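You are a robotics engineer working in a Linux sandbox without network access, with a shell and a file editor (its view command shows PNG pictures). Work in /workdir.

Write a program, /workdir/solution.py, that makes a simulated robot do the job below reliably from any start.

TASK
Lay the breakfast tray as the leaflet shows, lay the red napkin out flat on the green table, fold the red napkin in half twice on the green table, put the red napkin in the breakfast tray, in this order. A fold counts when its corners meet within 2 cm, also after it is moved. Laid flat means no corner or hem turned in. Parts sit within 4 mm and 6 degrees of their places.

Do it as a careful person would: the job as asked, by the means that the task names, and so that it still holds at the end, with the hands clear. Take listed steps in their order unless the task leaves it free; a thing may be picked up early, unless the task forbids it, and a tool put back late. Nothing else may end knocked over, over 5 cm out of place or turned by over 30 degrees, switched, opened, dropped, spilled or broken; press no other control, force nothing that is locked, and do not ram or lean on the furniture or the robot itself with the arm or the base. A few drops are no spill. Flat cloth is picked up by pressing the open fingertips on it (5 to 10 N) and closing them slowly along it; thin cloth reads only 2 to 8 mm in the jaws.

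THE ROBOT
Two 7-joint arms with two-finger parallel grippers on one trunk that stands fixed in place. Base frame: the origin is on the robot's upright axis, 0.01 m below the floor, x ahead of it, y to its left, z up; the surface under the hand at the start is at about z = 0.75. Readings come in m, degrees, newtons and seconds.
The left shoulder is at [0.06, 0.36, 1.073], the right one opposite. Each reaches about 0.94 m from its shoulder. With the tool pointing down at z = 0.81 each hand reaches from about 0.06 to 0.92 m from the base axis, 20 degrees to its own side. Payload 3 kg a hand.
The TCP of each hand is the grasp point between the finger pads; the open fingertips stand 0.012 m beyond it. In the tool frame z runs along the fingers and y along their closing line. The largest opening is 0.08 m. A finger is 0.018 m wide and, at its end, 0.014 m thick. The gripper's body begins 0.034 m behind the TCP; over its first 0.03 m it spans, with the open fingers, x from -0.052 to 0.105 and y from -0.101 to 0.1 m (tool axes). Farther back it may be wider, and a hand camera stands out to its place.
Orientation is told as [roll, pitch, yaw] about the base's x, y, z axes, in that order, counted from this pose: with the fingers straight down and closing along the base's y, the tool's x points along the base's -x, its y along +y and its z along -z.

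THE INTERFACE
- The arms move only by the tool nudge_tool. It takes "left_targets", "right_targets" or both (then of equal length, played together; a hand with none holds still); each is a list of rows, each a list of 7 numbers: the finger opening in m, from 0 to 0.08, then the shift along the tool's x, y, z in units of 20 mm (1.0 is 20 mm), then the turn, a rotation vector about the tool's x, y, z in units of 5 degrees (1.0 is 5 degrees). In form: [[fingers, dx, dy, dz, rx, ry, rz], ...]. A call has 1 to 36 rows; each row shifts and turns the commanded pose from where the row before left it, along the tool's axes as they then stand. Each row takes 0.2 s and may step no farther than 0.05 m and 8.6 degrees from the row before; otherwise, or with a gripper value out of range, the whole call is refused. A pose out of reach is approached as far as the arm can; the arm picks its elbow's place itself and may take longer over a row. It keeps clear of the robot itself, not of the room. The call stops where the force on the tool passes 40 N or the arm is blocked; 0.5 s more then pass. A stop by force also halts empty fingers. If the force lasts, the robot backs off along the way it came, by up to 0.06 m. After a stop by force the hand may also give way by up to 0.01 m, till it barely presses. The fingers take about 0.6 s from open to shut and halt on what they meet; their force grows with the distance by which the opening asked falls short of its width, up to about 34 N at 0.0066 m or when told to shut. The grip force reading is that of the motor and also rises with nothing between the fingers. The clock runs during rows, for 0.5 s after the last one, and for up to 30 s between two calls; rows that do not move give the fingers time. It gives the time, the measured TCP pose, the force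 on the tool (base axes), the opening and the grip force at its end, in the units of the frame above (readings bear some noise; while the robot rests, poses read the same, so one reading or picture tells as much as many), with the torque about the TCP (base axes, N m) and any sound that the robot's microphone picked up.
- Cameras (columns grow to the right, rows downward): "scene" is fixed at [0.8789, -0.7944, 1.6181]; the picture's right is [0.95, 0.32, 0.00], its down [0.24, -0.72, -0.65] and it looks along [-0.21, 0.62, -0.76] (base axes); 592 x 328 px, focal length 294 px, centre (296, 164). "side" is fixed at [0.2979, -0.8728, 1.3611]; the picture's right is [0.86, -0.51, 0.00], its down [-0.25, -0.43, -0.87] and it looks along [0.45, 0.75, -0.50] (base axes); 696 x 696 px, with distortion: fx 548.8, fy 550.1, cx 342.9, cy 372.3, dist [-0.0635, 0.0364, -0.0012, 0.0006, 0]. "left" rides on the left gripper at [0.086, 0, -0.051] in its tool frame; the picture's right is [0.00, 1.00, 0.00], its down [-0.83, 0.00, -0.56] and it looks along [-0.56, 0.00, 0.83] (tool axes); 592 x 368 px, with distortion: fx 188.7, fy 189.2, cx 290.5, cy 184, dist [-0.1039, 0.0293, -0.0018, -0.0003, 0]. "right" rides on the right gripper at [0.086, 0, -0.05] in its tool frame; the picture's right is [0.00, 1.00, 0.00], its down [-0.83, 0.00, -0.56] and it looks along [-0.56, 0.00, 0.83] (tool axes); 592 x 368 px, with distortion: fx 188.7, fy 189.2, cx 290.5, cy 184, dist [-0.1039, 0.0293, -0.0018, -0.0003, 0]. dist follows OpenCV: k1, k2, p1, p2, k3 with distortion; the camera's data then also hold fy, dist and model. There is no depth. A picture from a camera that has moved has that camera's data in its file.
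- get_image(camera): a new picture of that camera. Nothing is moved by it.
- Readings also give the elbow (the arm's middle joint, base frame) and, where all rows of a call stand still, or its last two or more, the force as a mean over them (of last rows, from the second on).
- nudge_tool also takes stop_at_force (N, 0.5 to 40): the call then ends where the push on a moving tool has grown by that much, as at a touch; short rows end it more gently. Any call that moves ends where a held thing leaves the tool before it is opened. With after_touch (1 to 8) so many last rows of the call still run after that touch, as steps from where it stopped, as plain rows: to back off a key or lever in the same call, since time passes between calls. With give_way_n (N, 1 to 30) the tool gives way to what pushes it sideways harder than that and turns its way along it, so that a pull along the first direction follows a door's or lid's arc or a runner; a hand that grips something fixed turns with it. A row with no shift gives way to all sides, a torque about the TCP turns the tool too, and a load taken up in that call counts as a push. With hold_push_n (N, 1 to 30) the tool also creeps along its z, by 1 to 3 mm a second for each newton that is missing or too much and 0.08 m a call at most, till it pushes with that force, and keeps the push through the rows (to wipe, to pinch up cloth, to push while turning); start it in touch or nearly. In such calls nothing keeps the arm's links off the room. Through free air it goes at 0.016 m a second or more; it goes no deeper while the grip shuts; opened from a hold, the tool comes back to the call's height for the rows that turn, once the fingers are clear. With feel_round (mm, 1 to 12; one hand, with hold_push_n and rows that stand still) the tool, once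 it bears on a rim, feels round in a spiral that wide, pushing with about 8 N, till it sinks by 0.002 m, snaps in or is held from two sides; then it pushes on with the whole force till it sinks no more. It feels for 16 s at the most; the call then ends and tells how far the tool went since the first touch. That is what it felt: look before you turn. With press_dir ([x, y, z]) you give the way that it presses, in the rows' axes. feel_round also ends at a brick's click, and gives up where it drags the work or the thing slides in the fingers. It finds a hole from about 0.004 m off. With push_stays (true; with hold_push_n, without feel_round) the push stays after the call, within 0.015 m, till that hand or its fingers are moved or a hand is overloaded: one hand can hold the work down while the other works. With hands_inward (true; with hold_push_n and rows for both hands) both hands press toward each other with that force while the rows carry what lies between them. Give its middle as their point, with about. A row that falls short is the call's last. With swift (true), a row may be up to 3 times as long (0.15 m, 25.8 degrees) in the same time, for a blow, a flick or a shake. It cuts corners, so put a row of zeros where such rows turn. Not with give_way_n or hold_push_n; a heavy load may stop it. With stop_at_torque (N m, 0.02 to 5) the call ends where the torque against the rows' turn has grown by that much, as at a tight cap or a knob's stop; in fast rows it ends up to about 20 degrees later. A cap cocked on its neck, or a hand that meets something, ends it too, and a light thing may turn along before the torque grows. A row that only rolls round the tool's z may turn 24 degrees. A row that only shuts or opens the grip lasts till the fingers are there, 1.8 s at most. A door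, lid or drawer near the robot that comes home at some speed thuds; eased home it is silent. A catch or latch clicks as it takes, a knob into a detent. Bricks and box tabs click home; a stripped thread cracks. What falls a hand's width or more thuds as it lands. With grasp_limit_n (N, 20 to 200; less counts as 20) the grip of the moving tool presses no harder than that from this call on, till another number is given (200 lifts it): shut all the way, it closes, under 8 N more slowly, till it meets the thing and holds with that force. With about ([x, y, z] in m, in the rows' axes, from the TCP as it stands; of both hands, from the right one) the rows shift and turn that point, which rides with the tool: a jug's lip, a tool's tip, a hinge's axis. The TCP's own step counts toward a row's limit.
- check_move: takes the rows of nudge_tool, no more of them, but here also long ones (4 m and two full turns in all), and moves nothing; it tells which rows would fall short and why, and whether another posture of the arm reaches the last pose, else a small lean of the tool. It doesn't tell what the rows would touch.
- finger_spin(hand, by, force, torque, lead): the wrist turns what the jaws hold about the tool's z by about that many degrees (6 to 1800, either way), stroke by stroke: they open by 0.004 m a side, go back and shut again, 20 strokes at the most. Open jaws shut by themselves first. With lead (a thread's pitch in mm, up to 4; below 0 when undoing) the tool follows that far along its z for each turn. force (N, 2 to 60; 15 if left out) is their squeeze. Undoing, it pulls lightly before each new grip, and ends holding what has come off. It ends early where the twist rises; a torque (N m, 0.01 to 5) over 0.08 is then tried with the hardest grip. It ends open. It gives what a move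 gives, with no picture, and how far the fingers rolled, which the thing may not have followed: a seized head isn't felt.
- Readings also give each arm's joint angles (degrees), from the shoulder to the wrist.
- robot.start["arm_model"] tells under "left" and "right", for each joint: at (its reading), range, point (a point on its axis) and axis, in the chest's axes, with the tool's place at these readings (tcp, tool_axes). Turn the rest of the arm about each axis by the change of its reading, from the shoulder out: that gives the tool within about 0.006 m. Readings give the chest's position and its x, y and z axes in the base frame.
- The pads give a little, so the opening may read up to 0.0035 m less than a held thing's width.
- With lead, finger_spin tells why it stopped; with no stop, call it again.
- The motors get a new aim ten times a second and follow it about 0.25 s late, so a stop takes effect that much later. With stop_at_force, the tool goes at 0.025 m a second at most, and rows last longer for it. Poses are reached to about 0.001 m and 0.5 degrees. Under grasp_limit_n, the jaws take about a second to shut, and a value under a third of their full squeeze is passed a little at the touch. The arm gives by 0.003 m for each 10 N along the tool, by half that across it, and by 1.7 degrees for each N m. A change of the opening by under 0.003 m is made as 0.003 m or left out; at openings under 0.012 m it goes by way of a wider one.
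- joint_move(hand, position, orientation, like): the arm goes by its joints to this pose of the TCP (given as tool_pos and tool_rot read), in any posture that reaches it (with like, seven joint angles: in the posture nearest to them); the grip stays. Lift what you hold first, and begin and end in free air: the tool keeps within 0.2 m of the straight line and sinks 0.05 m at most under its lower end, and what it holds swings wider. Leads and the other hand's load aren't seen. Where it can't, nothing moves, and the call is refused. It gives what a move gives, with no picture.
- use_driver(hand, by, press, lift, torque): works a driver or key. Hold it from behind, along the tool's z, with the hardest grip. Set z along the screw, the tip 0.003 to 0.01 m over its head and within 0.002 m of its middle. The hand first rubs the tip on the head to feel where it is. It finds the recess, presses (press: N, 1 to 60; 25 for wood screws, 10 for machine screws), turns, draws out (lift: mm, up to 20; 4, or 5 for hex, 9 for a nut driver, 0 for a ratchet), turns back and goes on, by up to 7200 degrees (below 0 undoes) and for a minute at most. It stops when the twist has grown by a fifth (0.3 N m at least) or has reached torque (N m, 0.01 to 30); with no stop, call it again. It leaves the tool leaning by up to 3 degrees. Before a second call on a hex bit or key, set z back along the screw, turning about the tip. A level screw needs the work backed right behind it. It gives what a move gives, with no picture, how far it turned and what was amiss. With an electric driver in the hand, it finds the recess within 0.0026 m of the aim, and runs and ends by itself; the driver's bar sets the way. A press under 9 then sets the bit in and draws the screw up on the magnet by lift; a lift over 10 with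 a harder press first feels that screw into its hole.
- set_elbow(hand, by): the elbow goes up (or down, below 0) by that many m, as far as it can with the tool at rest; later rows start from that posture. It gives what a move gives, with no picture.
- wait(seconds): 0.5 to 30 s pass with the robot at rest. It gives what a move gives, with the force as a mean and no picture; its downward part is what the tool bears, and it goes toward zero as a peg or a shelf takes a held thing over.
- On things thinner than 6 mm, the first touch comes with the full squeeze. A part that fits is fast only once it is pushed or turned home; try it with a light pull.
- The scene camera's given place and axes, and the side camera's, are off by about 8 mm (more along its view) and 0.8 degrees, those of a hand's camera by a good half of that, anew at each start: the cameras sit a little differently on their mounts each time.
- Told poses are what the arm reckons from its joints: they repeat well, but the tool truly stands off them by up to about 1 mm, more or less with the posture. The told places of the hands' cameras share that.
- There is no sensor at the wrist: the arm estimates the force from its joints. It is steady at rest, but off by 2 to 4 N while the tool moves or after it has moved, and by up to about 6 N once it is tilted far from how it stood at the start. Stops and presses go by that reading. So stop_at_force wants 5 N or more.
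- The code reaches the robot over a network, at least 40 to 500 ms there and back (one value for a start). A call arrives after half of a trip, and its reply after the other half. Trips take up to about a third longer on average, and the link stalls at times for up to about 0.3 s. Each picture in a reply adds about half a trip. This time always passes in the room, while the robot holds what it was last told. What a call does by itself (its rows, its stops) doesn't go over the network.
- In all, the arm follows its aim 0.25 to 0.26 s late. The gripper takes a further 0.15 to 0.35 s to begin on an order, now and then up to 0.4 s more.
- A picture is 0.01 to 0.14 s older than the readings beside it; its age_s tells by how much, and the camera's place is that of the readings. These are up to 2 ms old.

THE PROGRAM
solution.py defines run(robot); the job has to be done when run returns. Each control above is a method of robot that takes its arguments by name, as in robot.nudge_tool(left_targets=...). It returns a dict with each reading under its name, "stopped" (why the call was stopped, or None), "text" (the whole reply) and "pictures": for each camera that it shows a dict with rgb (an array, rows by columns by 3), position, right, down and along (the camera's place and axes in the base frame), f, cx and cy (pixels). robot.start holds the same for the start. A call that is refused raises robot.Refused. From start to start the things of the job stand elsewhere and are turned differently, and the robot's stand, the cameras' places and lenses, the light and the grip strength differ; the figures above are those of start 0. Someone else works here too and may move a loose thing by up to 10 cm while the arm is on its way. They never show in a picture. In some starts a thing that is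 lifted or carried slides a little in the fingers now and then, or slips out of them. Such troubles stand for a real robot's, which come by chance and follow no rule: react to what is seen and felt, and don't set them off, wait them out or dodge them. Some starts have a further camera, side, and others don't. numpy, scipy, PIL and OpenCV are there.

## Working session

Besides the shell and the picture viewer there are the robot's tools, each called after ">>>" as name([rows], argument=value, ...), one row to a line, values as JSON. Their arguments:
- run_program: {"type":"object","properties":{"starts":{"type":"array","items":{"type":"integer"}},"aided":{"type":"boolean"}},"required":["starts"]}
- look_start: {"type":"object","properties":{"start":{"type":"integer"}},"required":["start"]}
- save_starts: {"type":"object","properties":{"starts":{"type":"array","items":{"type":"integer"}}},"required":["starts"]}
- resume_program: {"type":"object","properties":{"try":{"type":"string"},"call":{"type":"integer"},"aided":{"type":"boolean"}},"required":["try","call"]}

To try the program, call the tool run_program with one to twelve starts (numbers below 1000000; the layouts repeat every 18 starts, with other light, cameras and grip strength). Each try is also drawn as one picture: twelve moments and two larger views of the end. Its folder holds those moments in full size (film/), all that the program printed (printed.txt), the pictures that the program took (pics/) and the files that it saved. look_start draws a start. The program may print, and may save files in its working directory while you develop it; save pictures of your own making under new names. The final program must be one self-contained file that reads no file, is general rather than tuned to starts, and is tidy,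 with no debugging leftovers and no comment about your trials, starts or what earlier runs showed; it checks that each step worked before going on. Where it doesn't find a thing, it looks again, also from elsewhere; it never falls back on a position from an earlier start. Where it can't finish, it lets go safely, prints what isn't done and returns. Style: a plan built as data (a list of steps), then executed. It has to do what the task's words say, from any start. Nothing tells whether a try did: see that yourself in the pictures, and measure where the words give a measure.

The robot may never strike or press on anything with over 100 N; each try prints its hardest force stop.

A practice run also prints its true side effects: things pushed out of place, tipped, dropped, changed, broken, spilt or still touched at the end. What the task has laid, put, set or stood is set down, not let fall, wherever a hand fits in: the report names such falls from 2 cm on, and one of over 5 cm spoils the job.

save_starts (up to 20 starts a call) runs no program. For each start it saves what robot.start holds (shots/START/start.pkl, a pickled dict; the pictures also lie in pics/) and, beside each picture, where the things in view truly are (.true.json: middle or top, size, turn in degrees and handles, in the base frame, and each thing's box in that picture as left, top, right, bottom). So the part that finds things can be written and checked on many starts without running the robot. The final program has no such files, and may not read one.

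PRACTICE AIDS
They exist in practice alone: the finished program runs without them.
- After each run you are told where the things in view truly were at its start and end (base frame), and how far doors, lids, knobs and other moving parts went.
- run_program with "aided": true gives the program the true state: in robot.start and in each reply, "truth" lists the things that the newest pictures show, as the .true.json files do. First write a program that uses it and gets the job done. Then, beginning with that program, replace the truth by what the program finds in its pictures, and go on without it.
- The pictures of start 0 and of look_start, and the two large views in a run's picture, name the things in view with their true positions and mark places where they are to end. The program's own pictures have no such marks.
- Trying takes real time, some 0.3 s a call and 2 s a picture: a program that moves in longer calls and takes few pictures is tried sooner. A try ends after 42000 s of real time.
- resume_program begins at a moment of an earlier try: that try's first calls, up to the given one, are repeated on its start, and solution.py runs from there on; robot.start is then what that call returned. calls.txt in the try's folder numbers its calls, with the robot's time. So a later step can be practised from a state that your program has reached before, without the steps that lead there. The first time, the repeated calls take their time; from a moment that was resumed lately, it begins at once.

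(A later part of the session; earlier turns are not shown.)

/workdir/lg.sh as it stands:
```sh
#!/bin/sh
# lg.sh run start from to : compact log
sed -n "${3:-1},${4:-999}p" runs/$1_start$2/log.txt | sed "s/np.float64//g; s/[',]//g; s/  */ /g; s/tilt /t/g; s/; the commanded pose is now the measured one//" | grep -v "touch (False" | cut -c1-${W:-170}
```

```bash
cd /workdir && cat src/40_world.py; cat dev/debug.py dev/cd.py dev/r3.py; cat build.sh
```

```text
# ---------------------------------------------------------------- finding things

class Chart:
    """A level grid of cells with, for each colour, the number of views that show it there."""

    def __init__(self, views, where, half, cell):
        self.frame, self.half, self.cell = where, np.asarray(half, float), cell
        cells = np.indices(np.round(2 * self.half / cell).astype(int) + 1)
        self.points = self.point(np.moveaxis(cells, 0, -1))
        colours = [view.colours(self.points) for view in views]
        self.count = {name: np.sum([c[name] for c in colours], axis=0) for name in colours[0]}
        self.bare = self.count["green"] > 0
        self.covered = ~self.bare & (self.count["seen"] > 0)
        nearest = np.argmin([np.where(c["seen"], norm(self.points - view.eye), np.inf)
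                             for c, view in zip(colours, views)], axis=0)
        self.closest = {name: np.choose(nearest, [c[name] for c in colours]) for name in colours[0]}
        self.rgb = np.choose(nearest[..., None], [sample(view.rgb, view.project(self.points)) for view in views])
        self.cloth = self.covered & (2 * self.count["red"] > self.count["seen"])

    def point(self, cells):
        flat = np.asarray(cells, float) * self.cell - self.half
        return placed(self.frame, np.concatenate([flat, np.zeros_like(flat[..., :1])], -1))

    def cells(self, points):
        return (placed(inverse(self.frame), points)[..., :2] + self.half) / self.cell

    def read(self, layer, points, outside=0):
        cells = np.round(self.cells(points)).astype(int)
        inside = np.clip(cells, 0, np.array(layer.shape) - 1)
        return np.where((inside == cells).all(-1), layer[inside[..., 0], inside[..., 1]], outside)

    def distance_to(self, mask):
        return ndimage.distance_transform_edt(~mask) * self.cell if mask.any() else np.ones(mask.shape)

    def depth_in(self, mask):
        """How far each cell lies inside the mask; below zero, outside."""
        return self.distance_to(~mask) - self.distance_to(mask)

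    def opened(self, mask, radius):
        """The mask without whatever is narrower than twice the radius."""
        return mask & (self.distance_to(self.distance_to(~mask) > radius) <= radius + self.cell)

    def rectangle(self, mask):
        """The smallest rectangle round the mask: its frame, x along the short side, and half sizes."""
        corners = self.point(cv2.boxPoints(cv2.minAreaRect(np.argwhere(mask).astype(np.float32))))
        short, long = sorted(np.diff(corners[:3], axis=0), key=norm)
        return level_frame(corners.mean(axis=0), wrapped(bearing(short), 0, 180)), norm([short, long]) / 2


def patches(mask):
    """The connected patches of a mask, the largest first."""
    labels, _ = ndimage.label(mask)
    sizes = np.bincount(labels.ravel())[1:]
    return [labels == k + 1 for k in np.argsort(-sizes)[:24]]


def square_of_shifts(reach, step):
    ticks = np.arange(-reach, reach + step / 2, step)
    return np.array(list(product(ticks, ticks, [0.0])))


def best_shift(views, shape, where, shifts):
    scores = support(views, shape, where, shifts)
    return scores.max(), shifted(where, np.r_[shifts[scores.argmax()], 0, 0, 0])


MOUNT_SPREAD = [0.006] * 3 + [0.5] * 3


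def pad_term(view, error):
    return view, pad_outline, lambda x: inverse(view.mount.told @ shifted(np.eye(4), error(x)))


def calibrate_on_pads(views):
    """Find how far a hand's camera sits off its told place from where it shows the open fingers."""
    mount, outline = views[0].mount, pad_outline(None)
    errors = box(*[(-0.016, 0.016)] * 3, 0.0013)
    back = inverse(mount.told)
    pixels, out = views[0].trace(placed(back, outline.points) - errors[:, None], outline.tangents @ back[:3, :3].T)
    light = np.log(np.max([view.rgb.mean(axis=2) for view in views], axis=0) + 10)
    contrast = np.minimum(sample(light, pixels + 2.5 * out) - sample(light, pixels - 2.5 * out), 0.5)
    rough = np.r_[errors[contrast.mean(axis=1).argmax()], 0, 0, 0]
    mount.error = rough + fit([pad_term(view, lambda x: rough + x) for view in views], MOUNT_SPREAD, (4, 2))
    for view in views:
        view.settle()


def calibrate_on_tray(views, tray):
    """Refine both cameras' mounts and the tray's frame together; gives the latter."""
    mounts = list({id(view.mount): view.mount for view in views}.values())
    terms = []
    for view in views:
        def error(x, mount=view.mount):
            return mount.error + x[6:].reshape(-1, 6)[mounts.index(mount)]

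        def to_camera(x, view=view, error=error):
            return inverse(view.told @ shifted(np.eye(4), error(x))) @ shifted(tray, x)

        terms += [pad_term(view, error), (view, tray_outline, to_camera)]
    found = fit(terms, [0.01, 0.01, 0.01, 0, 0, 2] + MOUNT_SPREAD * len(mounts), (5, 2.5))
    for mount, change in zip(mounts, found[6:].reshape(-1, 6)):
        mount.error = mount.error + change
    for view in views:
        view.settle()
    return shifted(tray, found)


def find_table(views, height):
    """The green table's frame and half sizes."""
    chart = Chart(views, level_frame([0.7, 0, height]), (0.7, 1.0), 0.005)
    green = patches(chart.opened(2 * chart.count["green"] > chart.count["seen"], 0.012))
    if not green or green[0].sum() * chart.cell ** 2 < 0.1:
        raise Setback("the green table is not in view")
    return chart.rectangle(green[0])


def find_tray(views, chart):
    """The tray's frame: on the table under its middle, x toward the wells."""
    found = patches(chart.opened(chart.covered & ~chart.cloth, 0.03))
    if not found:
        raise Setback("the tray is not in view")
    crosswise, _ = chart.rectangle(max(found, key=lambda patch: (chart.count["wood"][patch] > 0).sum()))
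    shifts = np.vstack([square_of_shifts(0.018, 0.003) + UP * z for z in np.arange(-0.03, 0.031, 0.01)])
    _, tray = max((best_shift(views, tray_border, crosswise @ level_frame([0, 0, 0], 90 + turn), shifts)
                   for turn in (-2, 0, 2)), key=lambda result: result[0])
    tray = refined(views, tray_border, tray, [0.02, 0.02, 0.02, 0, 0, 3], (6, 3))
    tray = max((tray, tray @ level_frame([0, 0, 0], 180)), key=lambda f: support(views, well_rims, f)[0])
    if support(views, tray_border, tray)[0] < 0.3:
        raise Setback("the tray is not in view")
    return tray


def on_surface(part, point, direction=None):
    """The frame of a part that stands on this point or, given its top's direction, lies there."""
    if direction is None:
        return level_frame(point + UP * part.height / 2)
    return level_frame(point + UP * part.lying[1], direction, part.lying[0])


def likeness(views, part, where):
    """How well edges and colour agree with the part being in this frame, from 0 to 1."""
    colours = [view.colours(placed(where, 0.7 * part.skin)) for view in views]
    seen = sum((c["seen"] & ~c["red"]).sum() for c in colours)
    share = sum(c[part.colour].sum() for c in colours) / max(seen, 0.3 * len(part.skin))
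    return support(views, part.outline, where)[0] * min(1.0, 0.3 + 2 * share)


def is_propped(views, egg):
    """Whether there is a rest, and not the bare table, round the foot of an upright egg."""
    colours = [view.colours(placed(egg, circle(0.025, 0.014 - EGG_IN_REST, 24)[0])) for view in views]
    return np.mean([c["green"] for c in colours]) < 0.15


def best_lie(views, part, spots, fallen=False):
    """The likeliest frame of the part with its middle over one of the spots, and its likeness."""
    middle = spots.mean(axis=0)
    lies = [level_frame(middle + UP * EGG_IN_REST) if part is EGG else on_surface(part, middle)]
    if part is EGG or fallen:
        lies += [on_surface(part, middle, direction) for direction in range(0, 360, 20)]
    tried = [best_shift(views, part.outline, lie, spots - middle) for lie in lies]
    results = []
    for _, where in tried[:1] + sorted(tried[1:], key=lambda result: -result[0])[:2]:
        where = refined(views, part.outline, where, [0.004, 0.004, 0, 0, 0, 20], (3, 2, 2))
        if part is not EGG or where[2, 2] < 0.5 or is_propped(views, where):
            results.append((likeness(views, part, where) * (1 if part is EGG or where[2, 2] > 0.5 else 0.8), where))
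    return max(results, key=lambda result: result[0])


def find_parts(views, places, parts, least, fallen):
    """The frames of those of the parts that show at these places, each a set of points of the ground."""
    guesses = [(*best_lie(views, part, spots, fallen), part) for part, spots in product(parts, places)]
    frames = {}
    for score, where, part in sorted(guesses, key=lambda guess: -guess[0]):
        if score > least and part not in frames and all(norm(f[:2, 3] - where[:2, 3]) > 0.032
                                                        for f in frames.values()):
            frames[part] = where
    return frames



# ======== development only ========
import pickle, time, traceback
np.set_printoptions(precision=4, suppress=True, linewidth=200)
TRUE = dict(zip(PARTS, ['blue juice glass', 'white egg cup', 'small honey jar', 'salt shaker', 'white egg']))
JOINTS = []
class Spy:
    me = None
    def __init__(s, robot):
        s.r = robot; s.start = robot.start; s.Refused = robot.Refused; s.n = 0; s.t = 0; s.truth = {}; Spy.me = s; s.last = None; s.pics = {}; s.f = open('log.txt', 'w'); s.t0 = time.time()
    def __getattr__(s, name):
        def call(**kw):
            r = getattr(s.r, name)(**kw); s.n += 1
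            if 'time_s' in r: s.t = r['time_s']; s.last = r; JOINTS.append((s.n, {k: r[k] for k in r if k.endswith(('angles', 'elbow', 'tool_pos', 'tool_rot', '_force', 'gap'))}))
            for t in r.get('truth') or []: s.truth[t['name'] + ('_top' if 'top' in t else '')] = t
            ex = [l for l in r['text'].split('\n') if not l.startswith(('left_', 'right_', 'chest', 'time_s', 'left joints', 'right joints', 'taken', 'stops so far', 'hardest press')) and 'as much as was asked' not in l]
            if ex and name != 'check_move': log('  !', name, str(ex)[:260])
            if name == 'check_move': s.checked = r['text']
            if name == 'get_image':
                c = kw['camera']; s.pics[s.n] = dict({k: v for k, v in r['pictures'][c].items() if k != 'rgb'}, cam=c, truth=dict(s.truth), read={k: v for k, v in (s.last or {}).items() if k not in ('text', 'truth', 'pictures')})
            return r
        return call
def log(*a):
    __import__('builtins').print(f'[{Spy.me.n} {Spy.me.t:.0f}s]', *a, file=Spy.me.f, flush=True)
def true_frame(part):
    t = Spy.me.truth.get(TRUE[part])
    return None if t is None else level_frame(t['centre'], t['yaw'] - 90, t['tilt'])
def fr(f): return None if f is None else f'{(f[:3, 3] * 1e3).round(1)} tilt {angle_between(f[:3, 2], UP):.1f}@{bearing(f[:, 2]):.0f}'
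def trace(name, after=None, before=None, owner=None):
    fn = getattr(owner, name) if owner else globals()[name]
    def w(*a, **k):
        if before: log(name, '>', before(*a, **k))
        try: r = fn(*a, **k)
        except Setback as e:
            if not getattr(e, 'seen', 0): log('SETBACK in', name, e); e.seen = 1
            raise
        if after: log(name, after(r, *a, **k))
        return r
    setattr(owner, name, w) if owner else globals().__setitem__(name, w)
def true_held(b, hand, part):
    t = true_frame(part)
    return None if t is None else inverse(tool_frame(b.arms.measured(hand))) @ t
trace('locate', lambda r, b, p: (p.name, [q.name[:5] for q in b.parts], fr(b.parts[p]), fr(true_frame(p))))
trace('uncover', lambda r, b, p: p.name)
trace('make_room', lambda r, b, p: p.name)
trace('plan_transfer', lambda r, b, p, g: r and (r.hand, round(float(r.cost), 1), r.take.round(3).tolist(), r.give.round(3).tolist(), 'direct' if r.goal is g else 'relay'))
trace('pick_up', lambda r, b, h, p, t: (fr(r), fr(true_held(b, h, p)), b.arms.opening(h)))
trace('check_hold', lambda r, b, h, p, held, v: ('same' if r is held else 'SLID ' + fr(r), fr(true_held(b, h, p)), b.arms.opening(h)))
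trace('touch', lambda r, a, h, g, *x: (r, ((a.measured(h) - g)[:3] * 1e3).round(1).tolist(), a.force(h).tolist()), owner=Arms)
trace('seen_in_seat', lambda r, b, p, pl, h: ('goal', fr(seat(b, p, pl)), 'seen', fr(r), 'true', fr(true_frame(p))))
trace('lay_part')
BENCH = []
_init = Bench.__init__
def _keep(self, robot): _init(self, robot); BENCH.append(self)
Bench.__init__ = _keep
def spied(fn):
    def run(robot):
        spy = Spy(robot)
        try: fn(spy)
        except Exception as e: type(e).__name__ == 'TimeUp' or log(traceback.format_exc()) or __import__('builtins').print(traceback.format_exc()[-200:])
        finally:
            b = BENCH[-1]
            log('END real', round(time.time() - spy.t0))
            pickle.dump(dict(joints=JOINTS, pics=spy.pics, mount={h: (m.told, m.error) for h, m in b.arms.mount.items()}, table=b.table, half=b.table_half, tray=b.tray), open('data.pkl', 'wb'))
    return run
import os
def tp(b, x, y, z=0.0): return placed(b.table, [x, y, z])
def intab(b, p): return (placed(inverse(b.table), p) * 1e3).round().astype(int).tolist()
def own(): return np.array(Spy.me.truth['red napkin']['own_corners'])
def face(): o = own(); return '+' if np.cross(o[1] - o[0], o[2] - o[1])[2] > 0 else '-'
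def nap(b):
    t = Spy.me.truth.get('red napkin')
    return t and (intab(b, t['own_corners']), t['lies_open'], round((t['top_z'] - b.top) * 1e3))
def gaps(b): return [round(b.arms.opening(h) * 1e3, 1) for h in HANDS]
def hands(b): return [(h[0], intab(b, b.arms.measured(h)[:3]), round(b.arms.opening(h) * 1e3, 1), b.arms.force(h).round().tolist()) for h in HANDS]
def snap(b, cam='scene'):
    b.robot.get_image(camera=cam); log('snap', nap(b), hands(b))
_sheet = Sheet.__init__
def _sheet2(self, b, views, *a):
    _sheet(self, b, views, *a)
    c = self.chart; im = c.rgb.astype(np.uint8).copy()
    def cell(p): return tuple(int(q) for q in np.round(c.cells(p))[::-1])
    for p in self.edge[::3]: cv2.circle(im, cell(p), 0, (255, 255, 0), -1)
    for q in self.corners: cv2.circle(im, cell(q.point), 5 + int(6 * q.squareness), (0, 255, 255), 1)
    if 'red napkin' in Spy.me.truth:
        for p, col in zip(own(), [(255, 255, 255), (0, 0, 255), (0, 0, 0), (255, 0, 255)]): cv2.circle(im, cell(p), 3, col, -1)
    b.pic = (im, cell, Spy.me.n); save_top(b)
    q = self.quadrangle(0); log('sheet', (q.sides * 1e3).round().astype(int), round(q.stray * 1e3), nap(b))
def save_top(b):
    im = b.pic[0][:310, 30:][::-1, ::-1].copy()
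    cv2.putText(im, f'{b.pic[2]}', (44, 34), 0, 0.6, (255, 255, 255), 1)
    cv2.imwrite(f'top_{b.pic[2]:04d}.png', im[..., ::-1])
Sheet.__init__ = _sheet2
def restored(robot, src):
    b = Bench(robot); D = pickle.load(open(f'/workdir/runs/{src}/data.pkl', 'rb'))
    for h in HANDS: b.arms.mount[h].error = D['mount'][h][1]
    b.table, b.table_half, b.tray = D['table'], D['half'], D['tray']
    return b
def rel():
    if 'red napkin' not in Spy.me.truth: return None
    o = own(); return (norm(o[:, None] - o) * 1e3).round().astype(int)[np.triu_indices(4, 1)].tolist()
def inlift(l):
    if 'red napkin' not in Spy.me.truth: return None
    return (placed(inverse(level_frame([*l.place[:2], l.bench.top], l.place[3])), own()) * 1e3).round().astype(int).tolist()
def shot(b, cam):
    im = np.array(b.robot.get_image(camera=cam)['pictures'][cam]['rgb'], np.uint8)
    im = cv2.resize(im, (500, 500))[120:420, 100:460] if cam == 'side' else im[20:320, 110:470] if cam == 'scene' else cv2.resize(im[:340, 86:494], (360, 300))
    cv2.imwrite(f'shot_{Spy.me.n:04d}.png', im[..., ::-1])
def swivel(b):
    out = []
    for h in HANDS:
        s = b.arms.shoulder[h]; d = b.arms.measured(h)[:3] - s
        out.append(int(SIDE[h] * (np.array(b.arms.state[h + '_elbow']) - s) @ heading(bearing(d) + 90) * 100))
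    return out
_take = Lift.take
def _take2(l, *a):
    b = l.bench; n0 = len(b.tried)
    ok = False
    try: _take(l, *a); ok = True
    finally:
        for h, p in l.pinches.items():
            miss = not ok and any(q is p.pose for q in b.tried[n0:])
            log('PINCH', h[0], 'gap', p.gap, 'MISS' if miss else round(b.arms.opening(h) * 1e3, 1), intab(b, p.pose[:3])[:2], 'yaw', round(p.pose[5]), 'lean', round(p.pose[4]), 'sw', swivel(b)[h == 'right'])
            if hasattr(b, 'pic'): cv2.line(b.pic[0], *[b.pic[1](p.pose[:3] + k * p.gap / 2 * heading(p.pose[5] + 90)) for k in (1, -1)], (0, 0, 0) if miss else (255, 255, 255), 2)
        if hasattr(b, 'pic'): save_top(b)
Lift.take = _take2
trace('stretch', lambda r, l: round(l.span(), 3), owner=Lift)
trace('lay', lambda r, l, lane, d, *a: (intab(l.bench, lane[:3])[:2], round(lane[3]), 'run%d' % round(1e3 * (d.run - d.length)), gaps(l.bench), inlift(l)), owner=Lift)
trace('let_go_of_hem', lambda r, l, *a: inlift(l), owner=Lift)
trace('push_over', lambda r, l: inlift(l), owner=Lift)
_cf = Arms.can_follow
def _cf2(a, paths):
    r = _cf(a, paths)
    if not r: log('CANNOT', getattr(Spy.me, 'checked', '')[:330].replace('\n', ' '))
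    return r
Arms.can_follow = _cf2
trace('packet_frame', lambda r, b, s: ('PACKET', rel()))
trace('free_hands')
def print(*a): log('PRINT', *a)
def retrace():
    PLAN[:] = [s._replace(action=globals().get(s.action.__name__, s.action)) for s in PLAN]
def closeup(b, h, pt, yaw, z=.05):
    b.arms.gap[h] = OPEN
    b.travel({h: pose(at_height(pt, b.top + z) + .02 * heading(yaw), yaw)}, .08); shot(b, h)
class TimeUp(Exception): pass
def time_limit(seconds):
    look = globals()['look_at_napkin']
    def limited(b):
        s = look(b)
        if Spy.me.t > seconds: raise TimeUp
        return s
    globals()['look_at_napkin'] = limited
import random
pick = random.SystemRandom().choice
def inframe(f): return (placed(inverse(f), own()) * 1e3).round().astype(int).tolist()
def zoom(b, cam):
    im = np.array(b.robot.get_image(camera=cam)['pictures'][cam]['rgb'], np.float32)[70:330, 134:446]
    im = 255 * np.clip(im / np.percentile(im, 99), 0, 1) ** .7
    cv2.imwrite(f'shot_{Spy.me.n:04d}.png', cv2.resize(im, (360, 300), interpolation=cv2.INTER_CUBIC).clip(0, 255).astype(np.uint8)[..., ::-1])
def check_halves(b, l):
    log('F1', inlift(l), gaps(b))
    l.lead(behind(l.place, 0, .05), speed=.08); zoom(b, 'left'); zoom(b, 'right'); log('HALF', inlift(l), l.place.tolist())
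    l.lead(behind(l.place, 0, .21)); log('HANG', inlift(l), gaps(b))
_app = Lift.approach
def _app2(l):
    _app(l)
    if MODE: log('F0', inlift(l))
Lift.approach = _app2
MODE = []
_close = Lift.close
def _close2(l, push):
    if MODE != ['B']: return _close(l, push)
    a = l.arms
    l.slide_fingers(dict.fromkeys(l.pinches, .005), 14, 7, hold_push_n=push, grasp_limit_n=200); log('CLOSED', gaps(l.bench))
    a.jaws(dict.fromkeys(l.pinches, 0.0), grasp_limit_n=SQUEEZE)
    a.follow({h: [raised(a.aim[h], 0.008)] for h in l.pinches}, 0.02)
Lift.close = _close2
def kshot(b):
    k = own().mean(axis=0); c = np.array(Spy.me.truth['red napkin']['centre']); yaw = bearing(c - k)
    for y in (yaw, yaw + 180):
        for h in ('right', 'left'):
            p = pose(at_height(k, b.top + .06) + .02 * heading(y), y)
            if abs(wrapped(y - MIDDLE_YAW[h])) < 105 and b.room(h, p) > 0:
                b.arms.gap[h] = OPEN; b.send(h, p); zoom(b, h); log('KSHOT', 'in' if y > yaw else 'out', rel()); break
_fold = fold_napkin
def fold_napkin(b, fold):
    globals()['HEM_INSET'] = .018; MODE[:] = ['A']
    if fold.width < NAPKIN:
        fold = fold._replace(gap=pick([.08, .08, .062])); MODE[:] = [pick('AB')]; globals()['HEM_INSET'] = .026
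    log('FOLD', 1 + (fold.width < NAPKIN), fold.gap, MODE[0])
    try: _fold(b, fold)
    finally: log('FOLDED', rel()); MODE[:] = []
    if fold.width < NAPKIN: Sheet(b, look_down(b, level_frame(b.napkin))); log('DOWN', rel()); kshot(b)
_put = put_napkin_in_tray
def put_napkin_in_tray(b):
    _put(b); kshot(b); log('CYCLE', rel()); raise Undone('again')
trace('slide_packet', lambda r, b, p, g: (inframe(g), rel()))
trace('draw_over_rim', lambda r, b, s, g: (inframe(g), rel()))
trace('pull_taut', lambda r, b, e, l: (r, round(1e3 * (l - norm(e[0] - e[1]))), rel()))
_hang = hang_by_two_corners
def hang_by_two_corners(b, l, lane, drape, taut):
    toe = pick([0, 45]) if taut else 0; MODE[:] = []
    if toe:
        l.toe_out(toe); place = l.place; l.place = way_up(l, lane)[1]
        if not l.fits(*descent(lane, drape._replace(run=drape.length))): toe = 0
        l.toe_out(-45); l.place = place
    if toe:
        def shake(s):
            if s[2]: l.toe_out(toe); l.lead(l.place)
            Lift.shake(l, s)
        def let_go(): l.toe_out(-toe); Lift.let_go_of_hem(l)
        l.shake, l.let_go_of_hem = shake, let_go
    log('HANG2', 'toe' if toe else 'taut' if taut else 'slack', round(lane[3])); _hang(b, l, lane, drape, taut)
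time_limit(1900); retrace()
_fh = free_hands
def free_hands(b):
    _fh(b)
    if Spy.me.t > 1950: raise TimeUp
run = spied(run)
#!/bin/sh
# build.sh [extra dev files]: concatenates src/*.py (+ dev files) into solution.py
cd /workdir && cat src/*.py "$@" > solution.py && cat src/*.py dev/debug.py > lib.py && python3 -m py_compile solution.py
```

```bash
cd /workdir && cat dev/e9.py | head -70; cat ex.sh ln.sh; cat dev/queue.json; cat ed.py; ls runs | tail -15; free -m; df -h /workdir | tail -1
```

```text
import json
def variant():
    q = json.load(open('/workdir/dev/queue.json')); json.dump(q[1:], open('/workdir/dev/queue.json', 'w')); log('VARIANT', q[0]); return q[0]
def inframe(f): return (placed(inverse(f), own()) * 1e3).round().astype(int).tolist()
def strip_frame(b, sheet):
    q = sheet.quadrangle(0)
    if q.sides[0] < q.sides[1]: q = sheet.quadrangle(-80)
    if q.sides[0] < q.sides[1]: q = sheet.quadrangle(80)
    c = q.corners
    return level_frame(at_height(c.mean(axis=0), b.top), bearing(c[0] + c[3] - c[1] - c[2])), q
def both(b, tag, S, cams=('side',)):
    for c in cams: shot(b, c)
    log(tag, inframe(S), gaps(b))
def turn_over(b, P):
    arms = b.arms
    sheet = look_at_napkin(b); S, q = strip_frame(b, sheet); yaw = bearing(S[:, 0]); log('F0', inframe(S), intab(b, S[:3, 3]), round(yaw))
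    way = P.get('way', -1)   # direction of the fold along S.x
    g = P.get('gap', .05); c = placed(inverse(S), q.corners)
    ends = dict(left=c[0], right=c[3]) if way < 0 else dict(left=c[1], right=c[2])
    open_side = np.sign(placed(inverse(S), own())[:, 1].mean())
    pinches = {}
    for h in HANDS:
        inset = P.get('hi', .018) if SIDE[h] == open_side else P.get('ci', .011)
        p = pose(placed(S, [ends[h][0] + way * (g / 2 + P.get('m', .017)), ends[h][1] - SIDE[h] * inset, FINGERTIP]), yaw - 90 * SIDE[h])
        pinches[h] = Pinch(p, g, P.get('still', 1) * np.sign(way * S[:3, 0] @ heading(p[5] + 90)))
    lift = Lift(b, pinches, yaw + (180 if way < 0 else 0))
    lift.get_ready(ELBOW_OUT); lift.approach()
    arms.jaws(dict.fromkeys(pinches, P.get('to', 0.0)), 12, 7, {h: p.still * p.gap / 2 for h, p in pinches.items()}, hold_push_n=P.get('push', 9), grasp_limit_n=P.get('lim', 21))
    both(b, 'F1', S)
    d0 = abs(placed(inverse(S), lift.place[:3])[0]); start = lift.place.copy()
    def at(x, z): return behind(start, -(d0 + x), z)
    r = d0 * P.get('r', .95)
    arc = [at(-r * np.cos(a), FINGERTIP + r * P.get('h', .85) * np.sin(a)) for a in np.radians([20, 45, 70, 90, 110, 135, 155])]
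    lift.lead(*arc[:3], speed=.06); both(b, 'F2', S, ('side', 'left', 'right'))
    lift.lead(*arc[3:], at(d0 - P.get('al', .012), FINGERTIP + P.get('z', .009)), speed=.06); both(b, 'F3', S)
    arms.jaws(dict.fromkeys(pinches, P.get('op', .05)), 3); both(b, 'F4', S, ('left',))
    lift.lead(behind(lift.place, -P.get('sw', .11), lift.place[2]), speed=.04); both(b, 'F5', S)
    lift.withdraw(); log('F6', rel()); look_at_napkin(b)
def zoom(b, cam):
    im = np.array(b.robot.get_image(camera=cam)['pictures'][cam]['rgb'], np.float32)[150:320, 188:392]
    im = 255 * np.clip(im / np.percentile(im, 99), 0, 1) ** .6
    cv2.imwrite(f'shot_{Spy.me.n:04d}.png', cv2.resize(im, (360, 300), interpolation=cv2.INTER_CUBIC).clip(0, 255).astype(np.uint8)[..., ::-1])
def middle_pinches(b, P):
    sheet = look_at_napkin(b); S, q = strip_frame(b, sheet); yaw = bearing(S[:, 0]); log('F0', inframe(S), intab(b, S[:3, 3]), round(yaw))
    c = placed(inverse(S), q.corners); open_side = np.sign(placed(inverse(S), own())[:, 1].mean())
    mids = dict(left=(c[0] + c[1]) / 2, right=(c[2] + c[3]) / 2)
    return S, {h: Pinch(pose(placed(S, [P.get('dx', 0), mids[h][1] - SIDE[h] * (P.get('hi', .018) if SIDE[h] == open_side else P.get('ci', .011)), FINGERTIP]), yaw - 90 * SIDE[h]), P.get('gap', .08), 0) for h in HANDS}
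def stepwise(b, P):
    S, pinches = middle_pinches(b, P); lift = Lift(b, pinches, bearing(S[:, 0])); lift.get_ready(ELBOW_OUT); lift.approach()
    for k, g in enumerate([.08, .07, .06, .05, .04, .03, .02, .01, 0]):
        b.arms.jaws(dict.fromkeys(HANDS, g), 3, 7 if k == 0 else 1, dict(left=0, right=0), hold_push_n=P.get('push', 5), grasp_limit_n=21, push_stays=True)
        zoom(b, 'left'); log('F1', g, inframe(S), gaps(b), [round(b.arms.force(h)[2]) for h in HANDS], [round(1e3 * (b.arms.measured(h)[2] - b.top - FINGERTIP), 1) for h in HANDS])
    zoom(b, 'right'); lift.lead(behind(lift.place, 0, .06)); zoom(b, 'left'); zoom(b, 'right'); log('F2', inframe(S))
def close_in_steps(b, pinches, V):
    a = b.arms; g0 = V.get('gap', .08); opts = dict(hold_push_n=V.get('push', 5), grasp_limit_n=V.get('lim', 21)); sl = dict.fromkeys(pinches, 0); to = V.get('to', 0.0)
    if V.get('rows'): return a.jaws(dict.fromkeys(pinches, to), V['rows'], 7, sl, **opts)
    for k, g in enumerate(V.get('steps', [.05, .03, .02, .01]) + [to]):
        if g < .025: opts['hold_push_n'] = V.get('push2', opts['hold_push_n'])
        a.jaws(dict.fromkeys(pinches, g), max(3, round((g0 - g) / .004)), 7 if k == 0 else 1, sl, push_stays=True, **opts); g0 = g
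def zs(b): return [round(float(1e3 * (b.arms.measured(h)[2] - b.top - FINGERTIP)), 1) for h in HANDS], [round(b.arms.force(h)[2]) for h in HANDS]
def unpinch2(l):
    a = l.arms; l.touch_down(); a.jaws(dict.fromkeys(l.pinches, .012), 2); z1 = zs(l.bench)
    a.jaws({h: p.gap for h, p in l.pinches.items()}, 14, 8, {h: -s * g / 2 for h, (_, g, s) in l.pinches.items()}, hold_push_n=5); log('U', z1, zs(l.bench))
def pinch_trials(b, P):
    b.arms.move = lambda paths, speed=.24, **o: b.arms.follow(paths, speed, **o)
    for V in P['list']:
        S, pinches = middle_pinches(b, V); lift = Lift(b, pinches, bearing(S[:, 0])); lift.get_ready(ELBOW_OUT); lift.approach()
        o0 = np.array(inframe(S)); order = P['order']; sgn = np.sign(o0[:, 0])
        def d(): b.robot.get_image(camera='scene'); o = np.array(inframe(S)) - o0; return 'in', (-o[:, 0] * sgn)[order].tolist(), 'y', o[order, 1].tolist()
        close_in_steps(b, pinches, V); log('T1', str(V).replace("'", ''), *d(), gaps(b))
#!/bin/sh
for r in "$@"; do grep -hE "VARIANT|\] [FT][0-9]|Error|Setback|passed its|leant" runs/${r}_*/log.txt | sed 's/^\[[0-9]* [0-9]*s\] //; s/,//g' | cut -c1-150; done
#!/bin/sh
# ln.sh run start fromcall tocall : log lines by call number
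W=999 ./lg.sh $1 $2 | awk -v a=$3 -v b=$4 '{n=substr($1,2)+0} n>=a && n<=b' | cut -c1-${W:-170}
[]def sub(f,a,b):
    s=open(f).read(); assert s.count(a)==1,(f,a,s.count(a)); open(f,'w').write(s.replace(a,b))
def fn(f,name,new):
    """replace the def/class `name` (top-level, or method if name starts with '.') with new text"""
    import ast
    s=open(f).read(); L=s.split('\n'); t=ast.parse(s)
    nodes=[n for n in (ast.walk(t) if name[0]=='.' else t.body) if getattr(n,'name',None)==name.lstrip('.') and isinstance(n,(ast.FunctionDef,ast.ClassDef)) and (n.col_offset>0)==(name[0]=='.')]
    assert len(nodes)==1,(name,len(nodes)); n=nodes[0]
    if new.strip(): L[n.lineno-1:n.end_lineno]=new.strip('\n').split('\n')
    else:
        e=n.end_lineno
        while e<len(L) and not L[e].strip(): e+=1
        L[n.lineno-1:e]=[]
    open(f,'w').write('\n'.join(L))
060_start7
061_start7
062_start7
063_start19
063_start20
063_start21
063_start22
063_start23
063_start25
063_start26
063_start29
063_start30
063_start31
063_start33
063_start35
               total        used        free      shared  buff/cache   available
Mem:            3984         353        3498          13         372        3630
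Swap:              0           0           0
/dev/vda        252G  5.8G   76G   8% /
```

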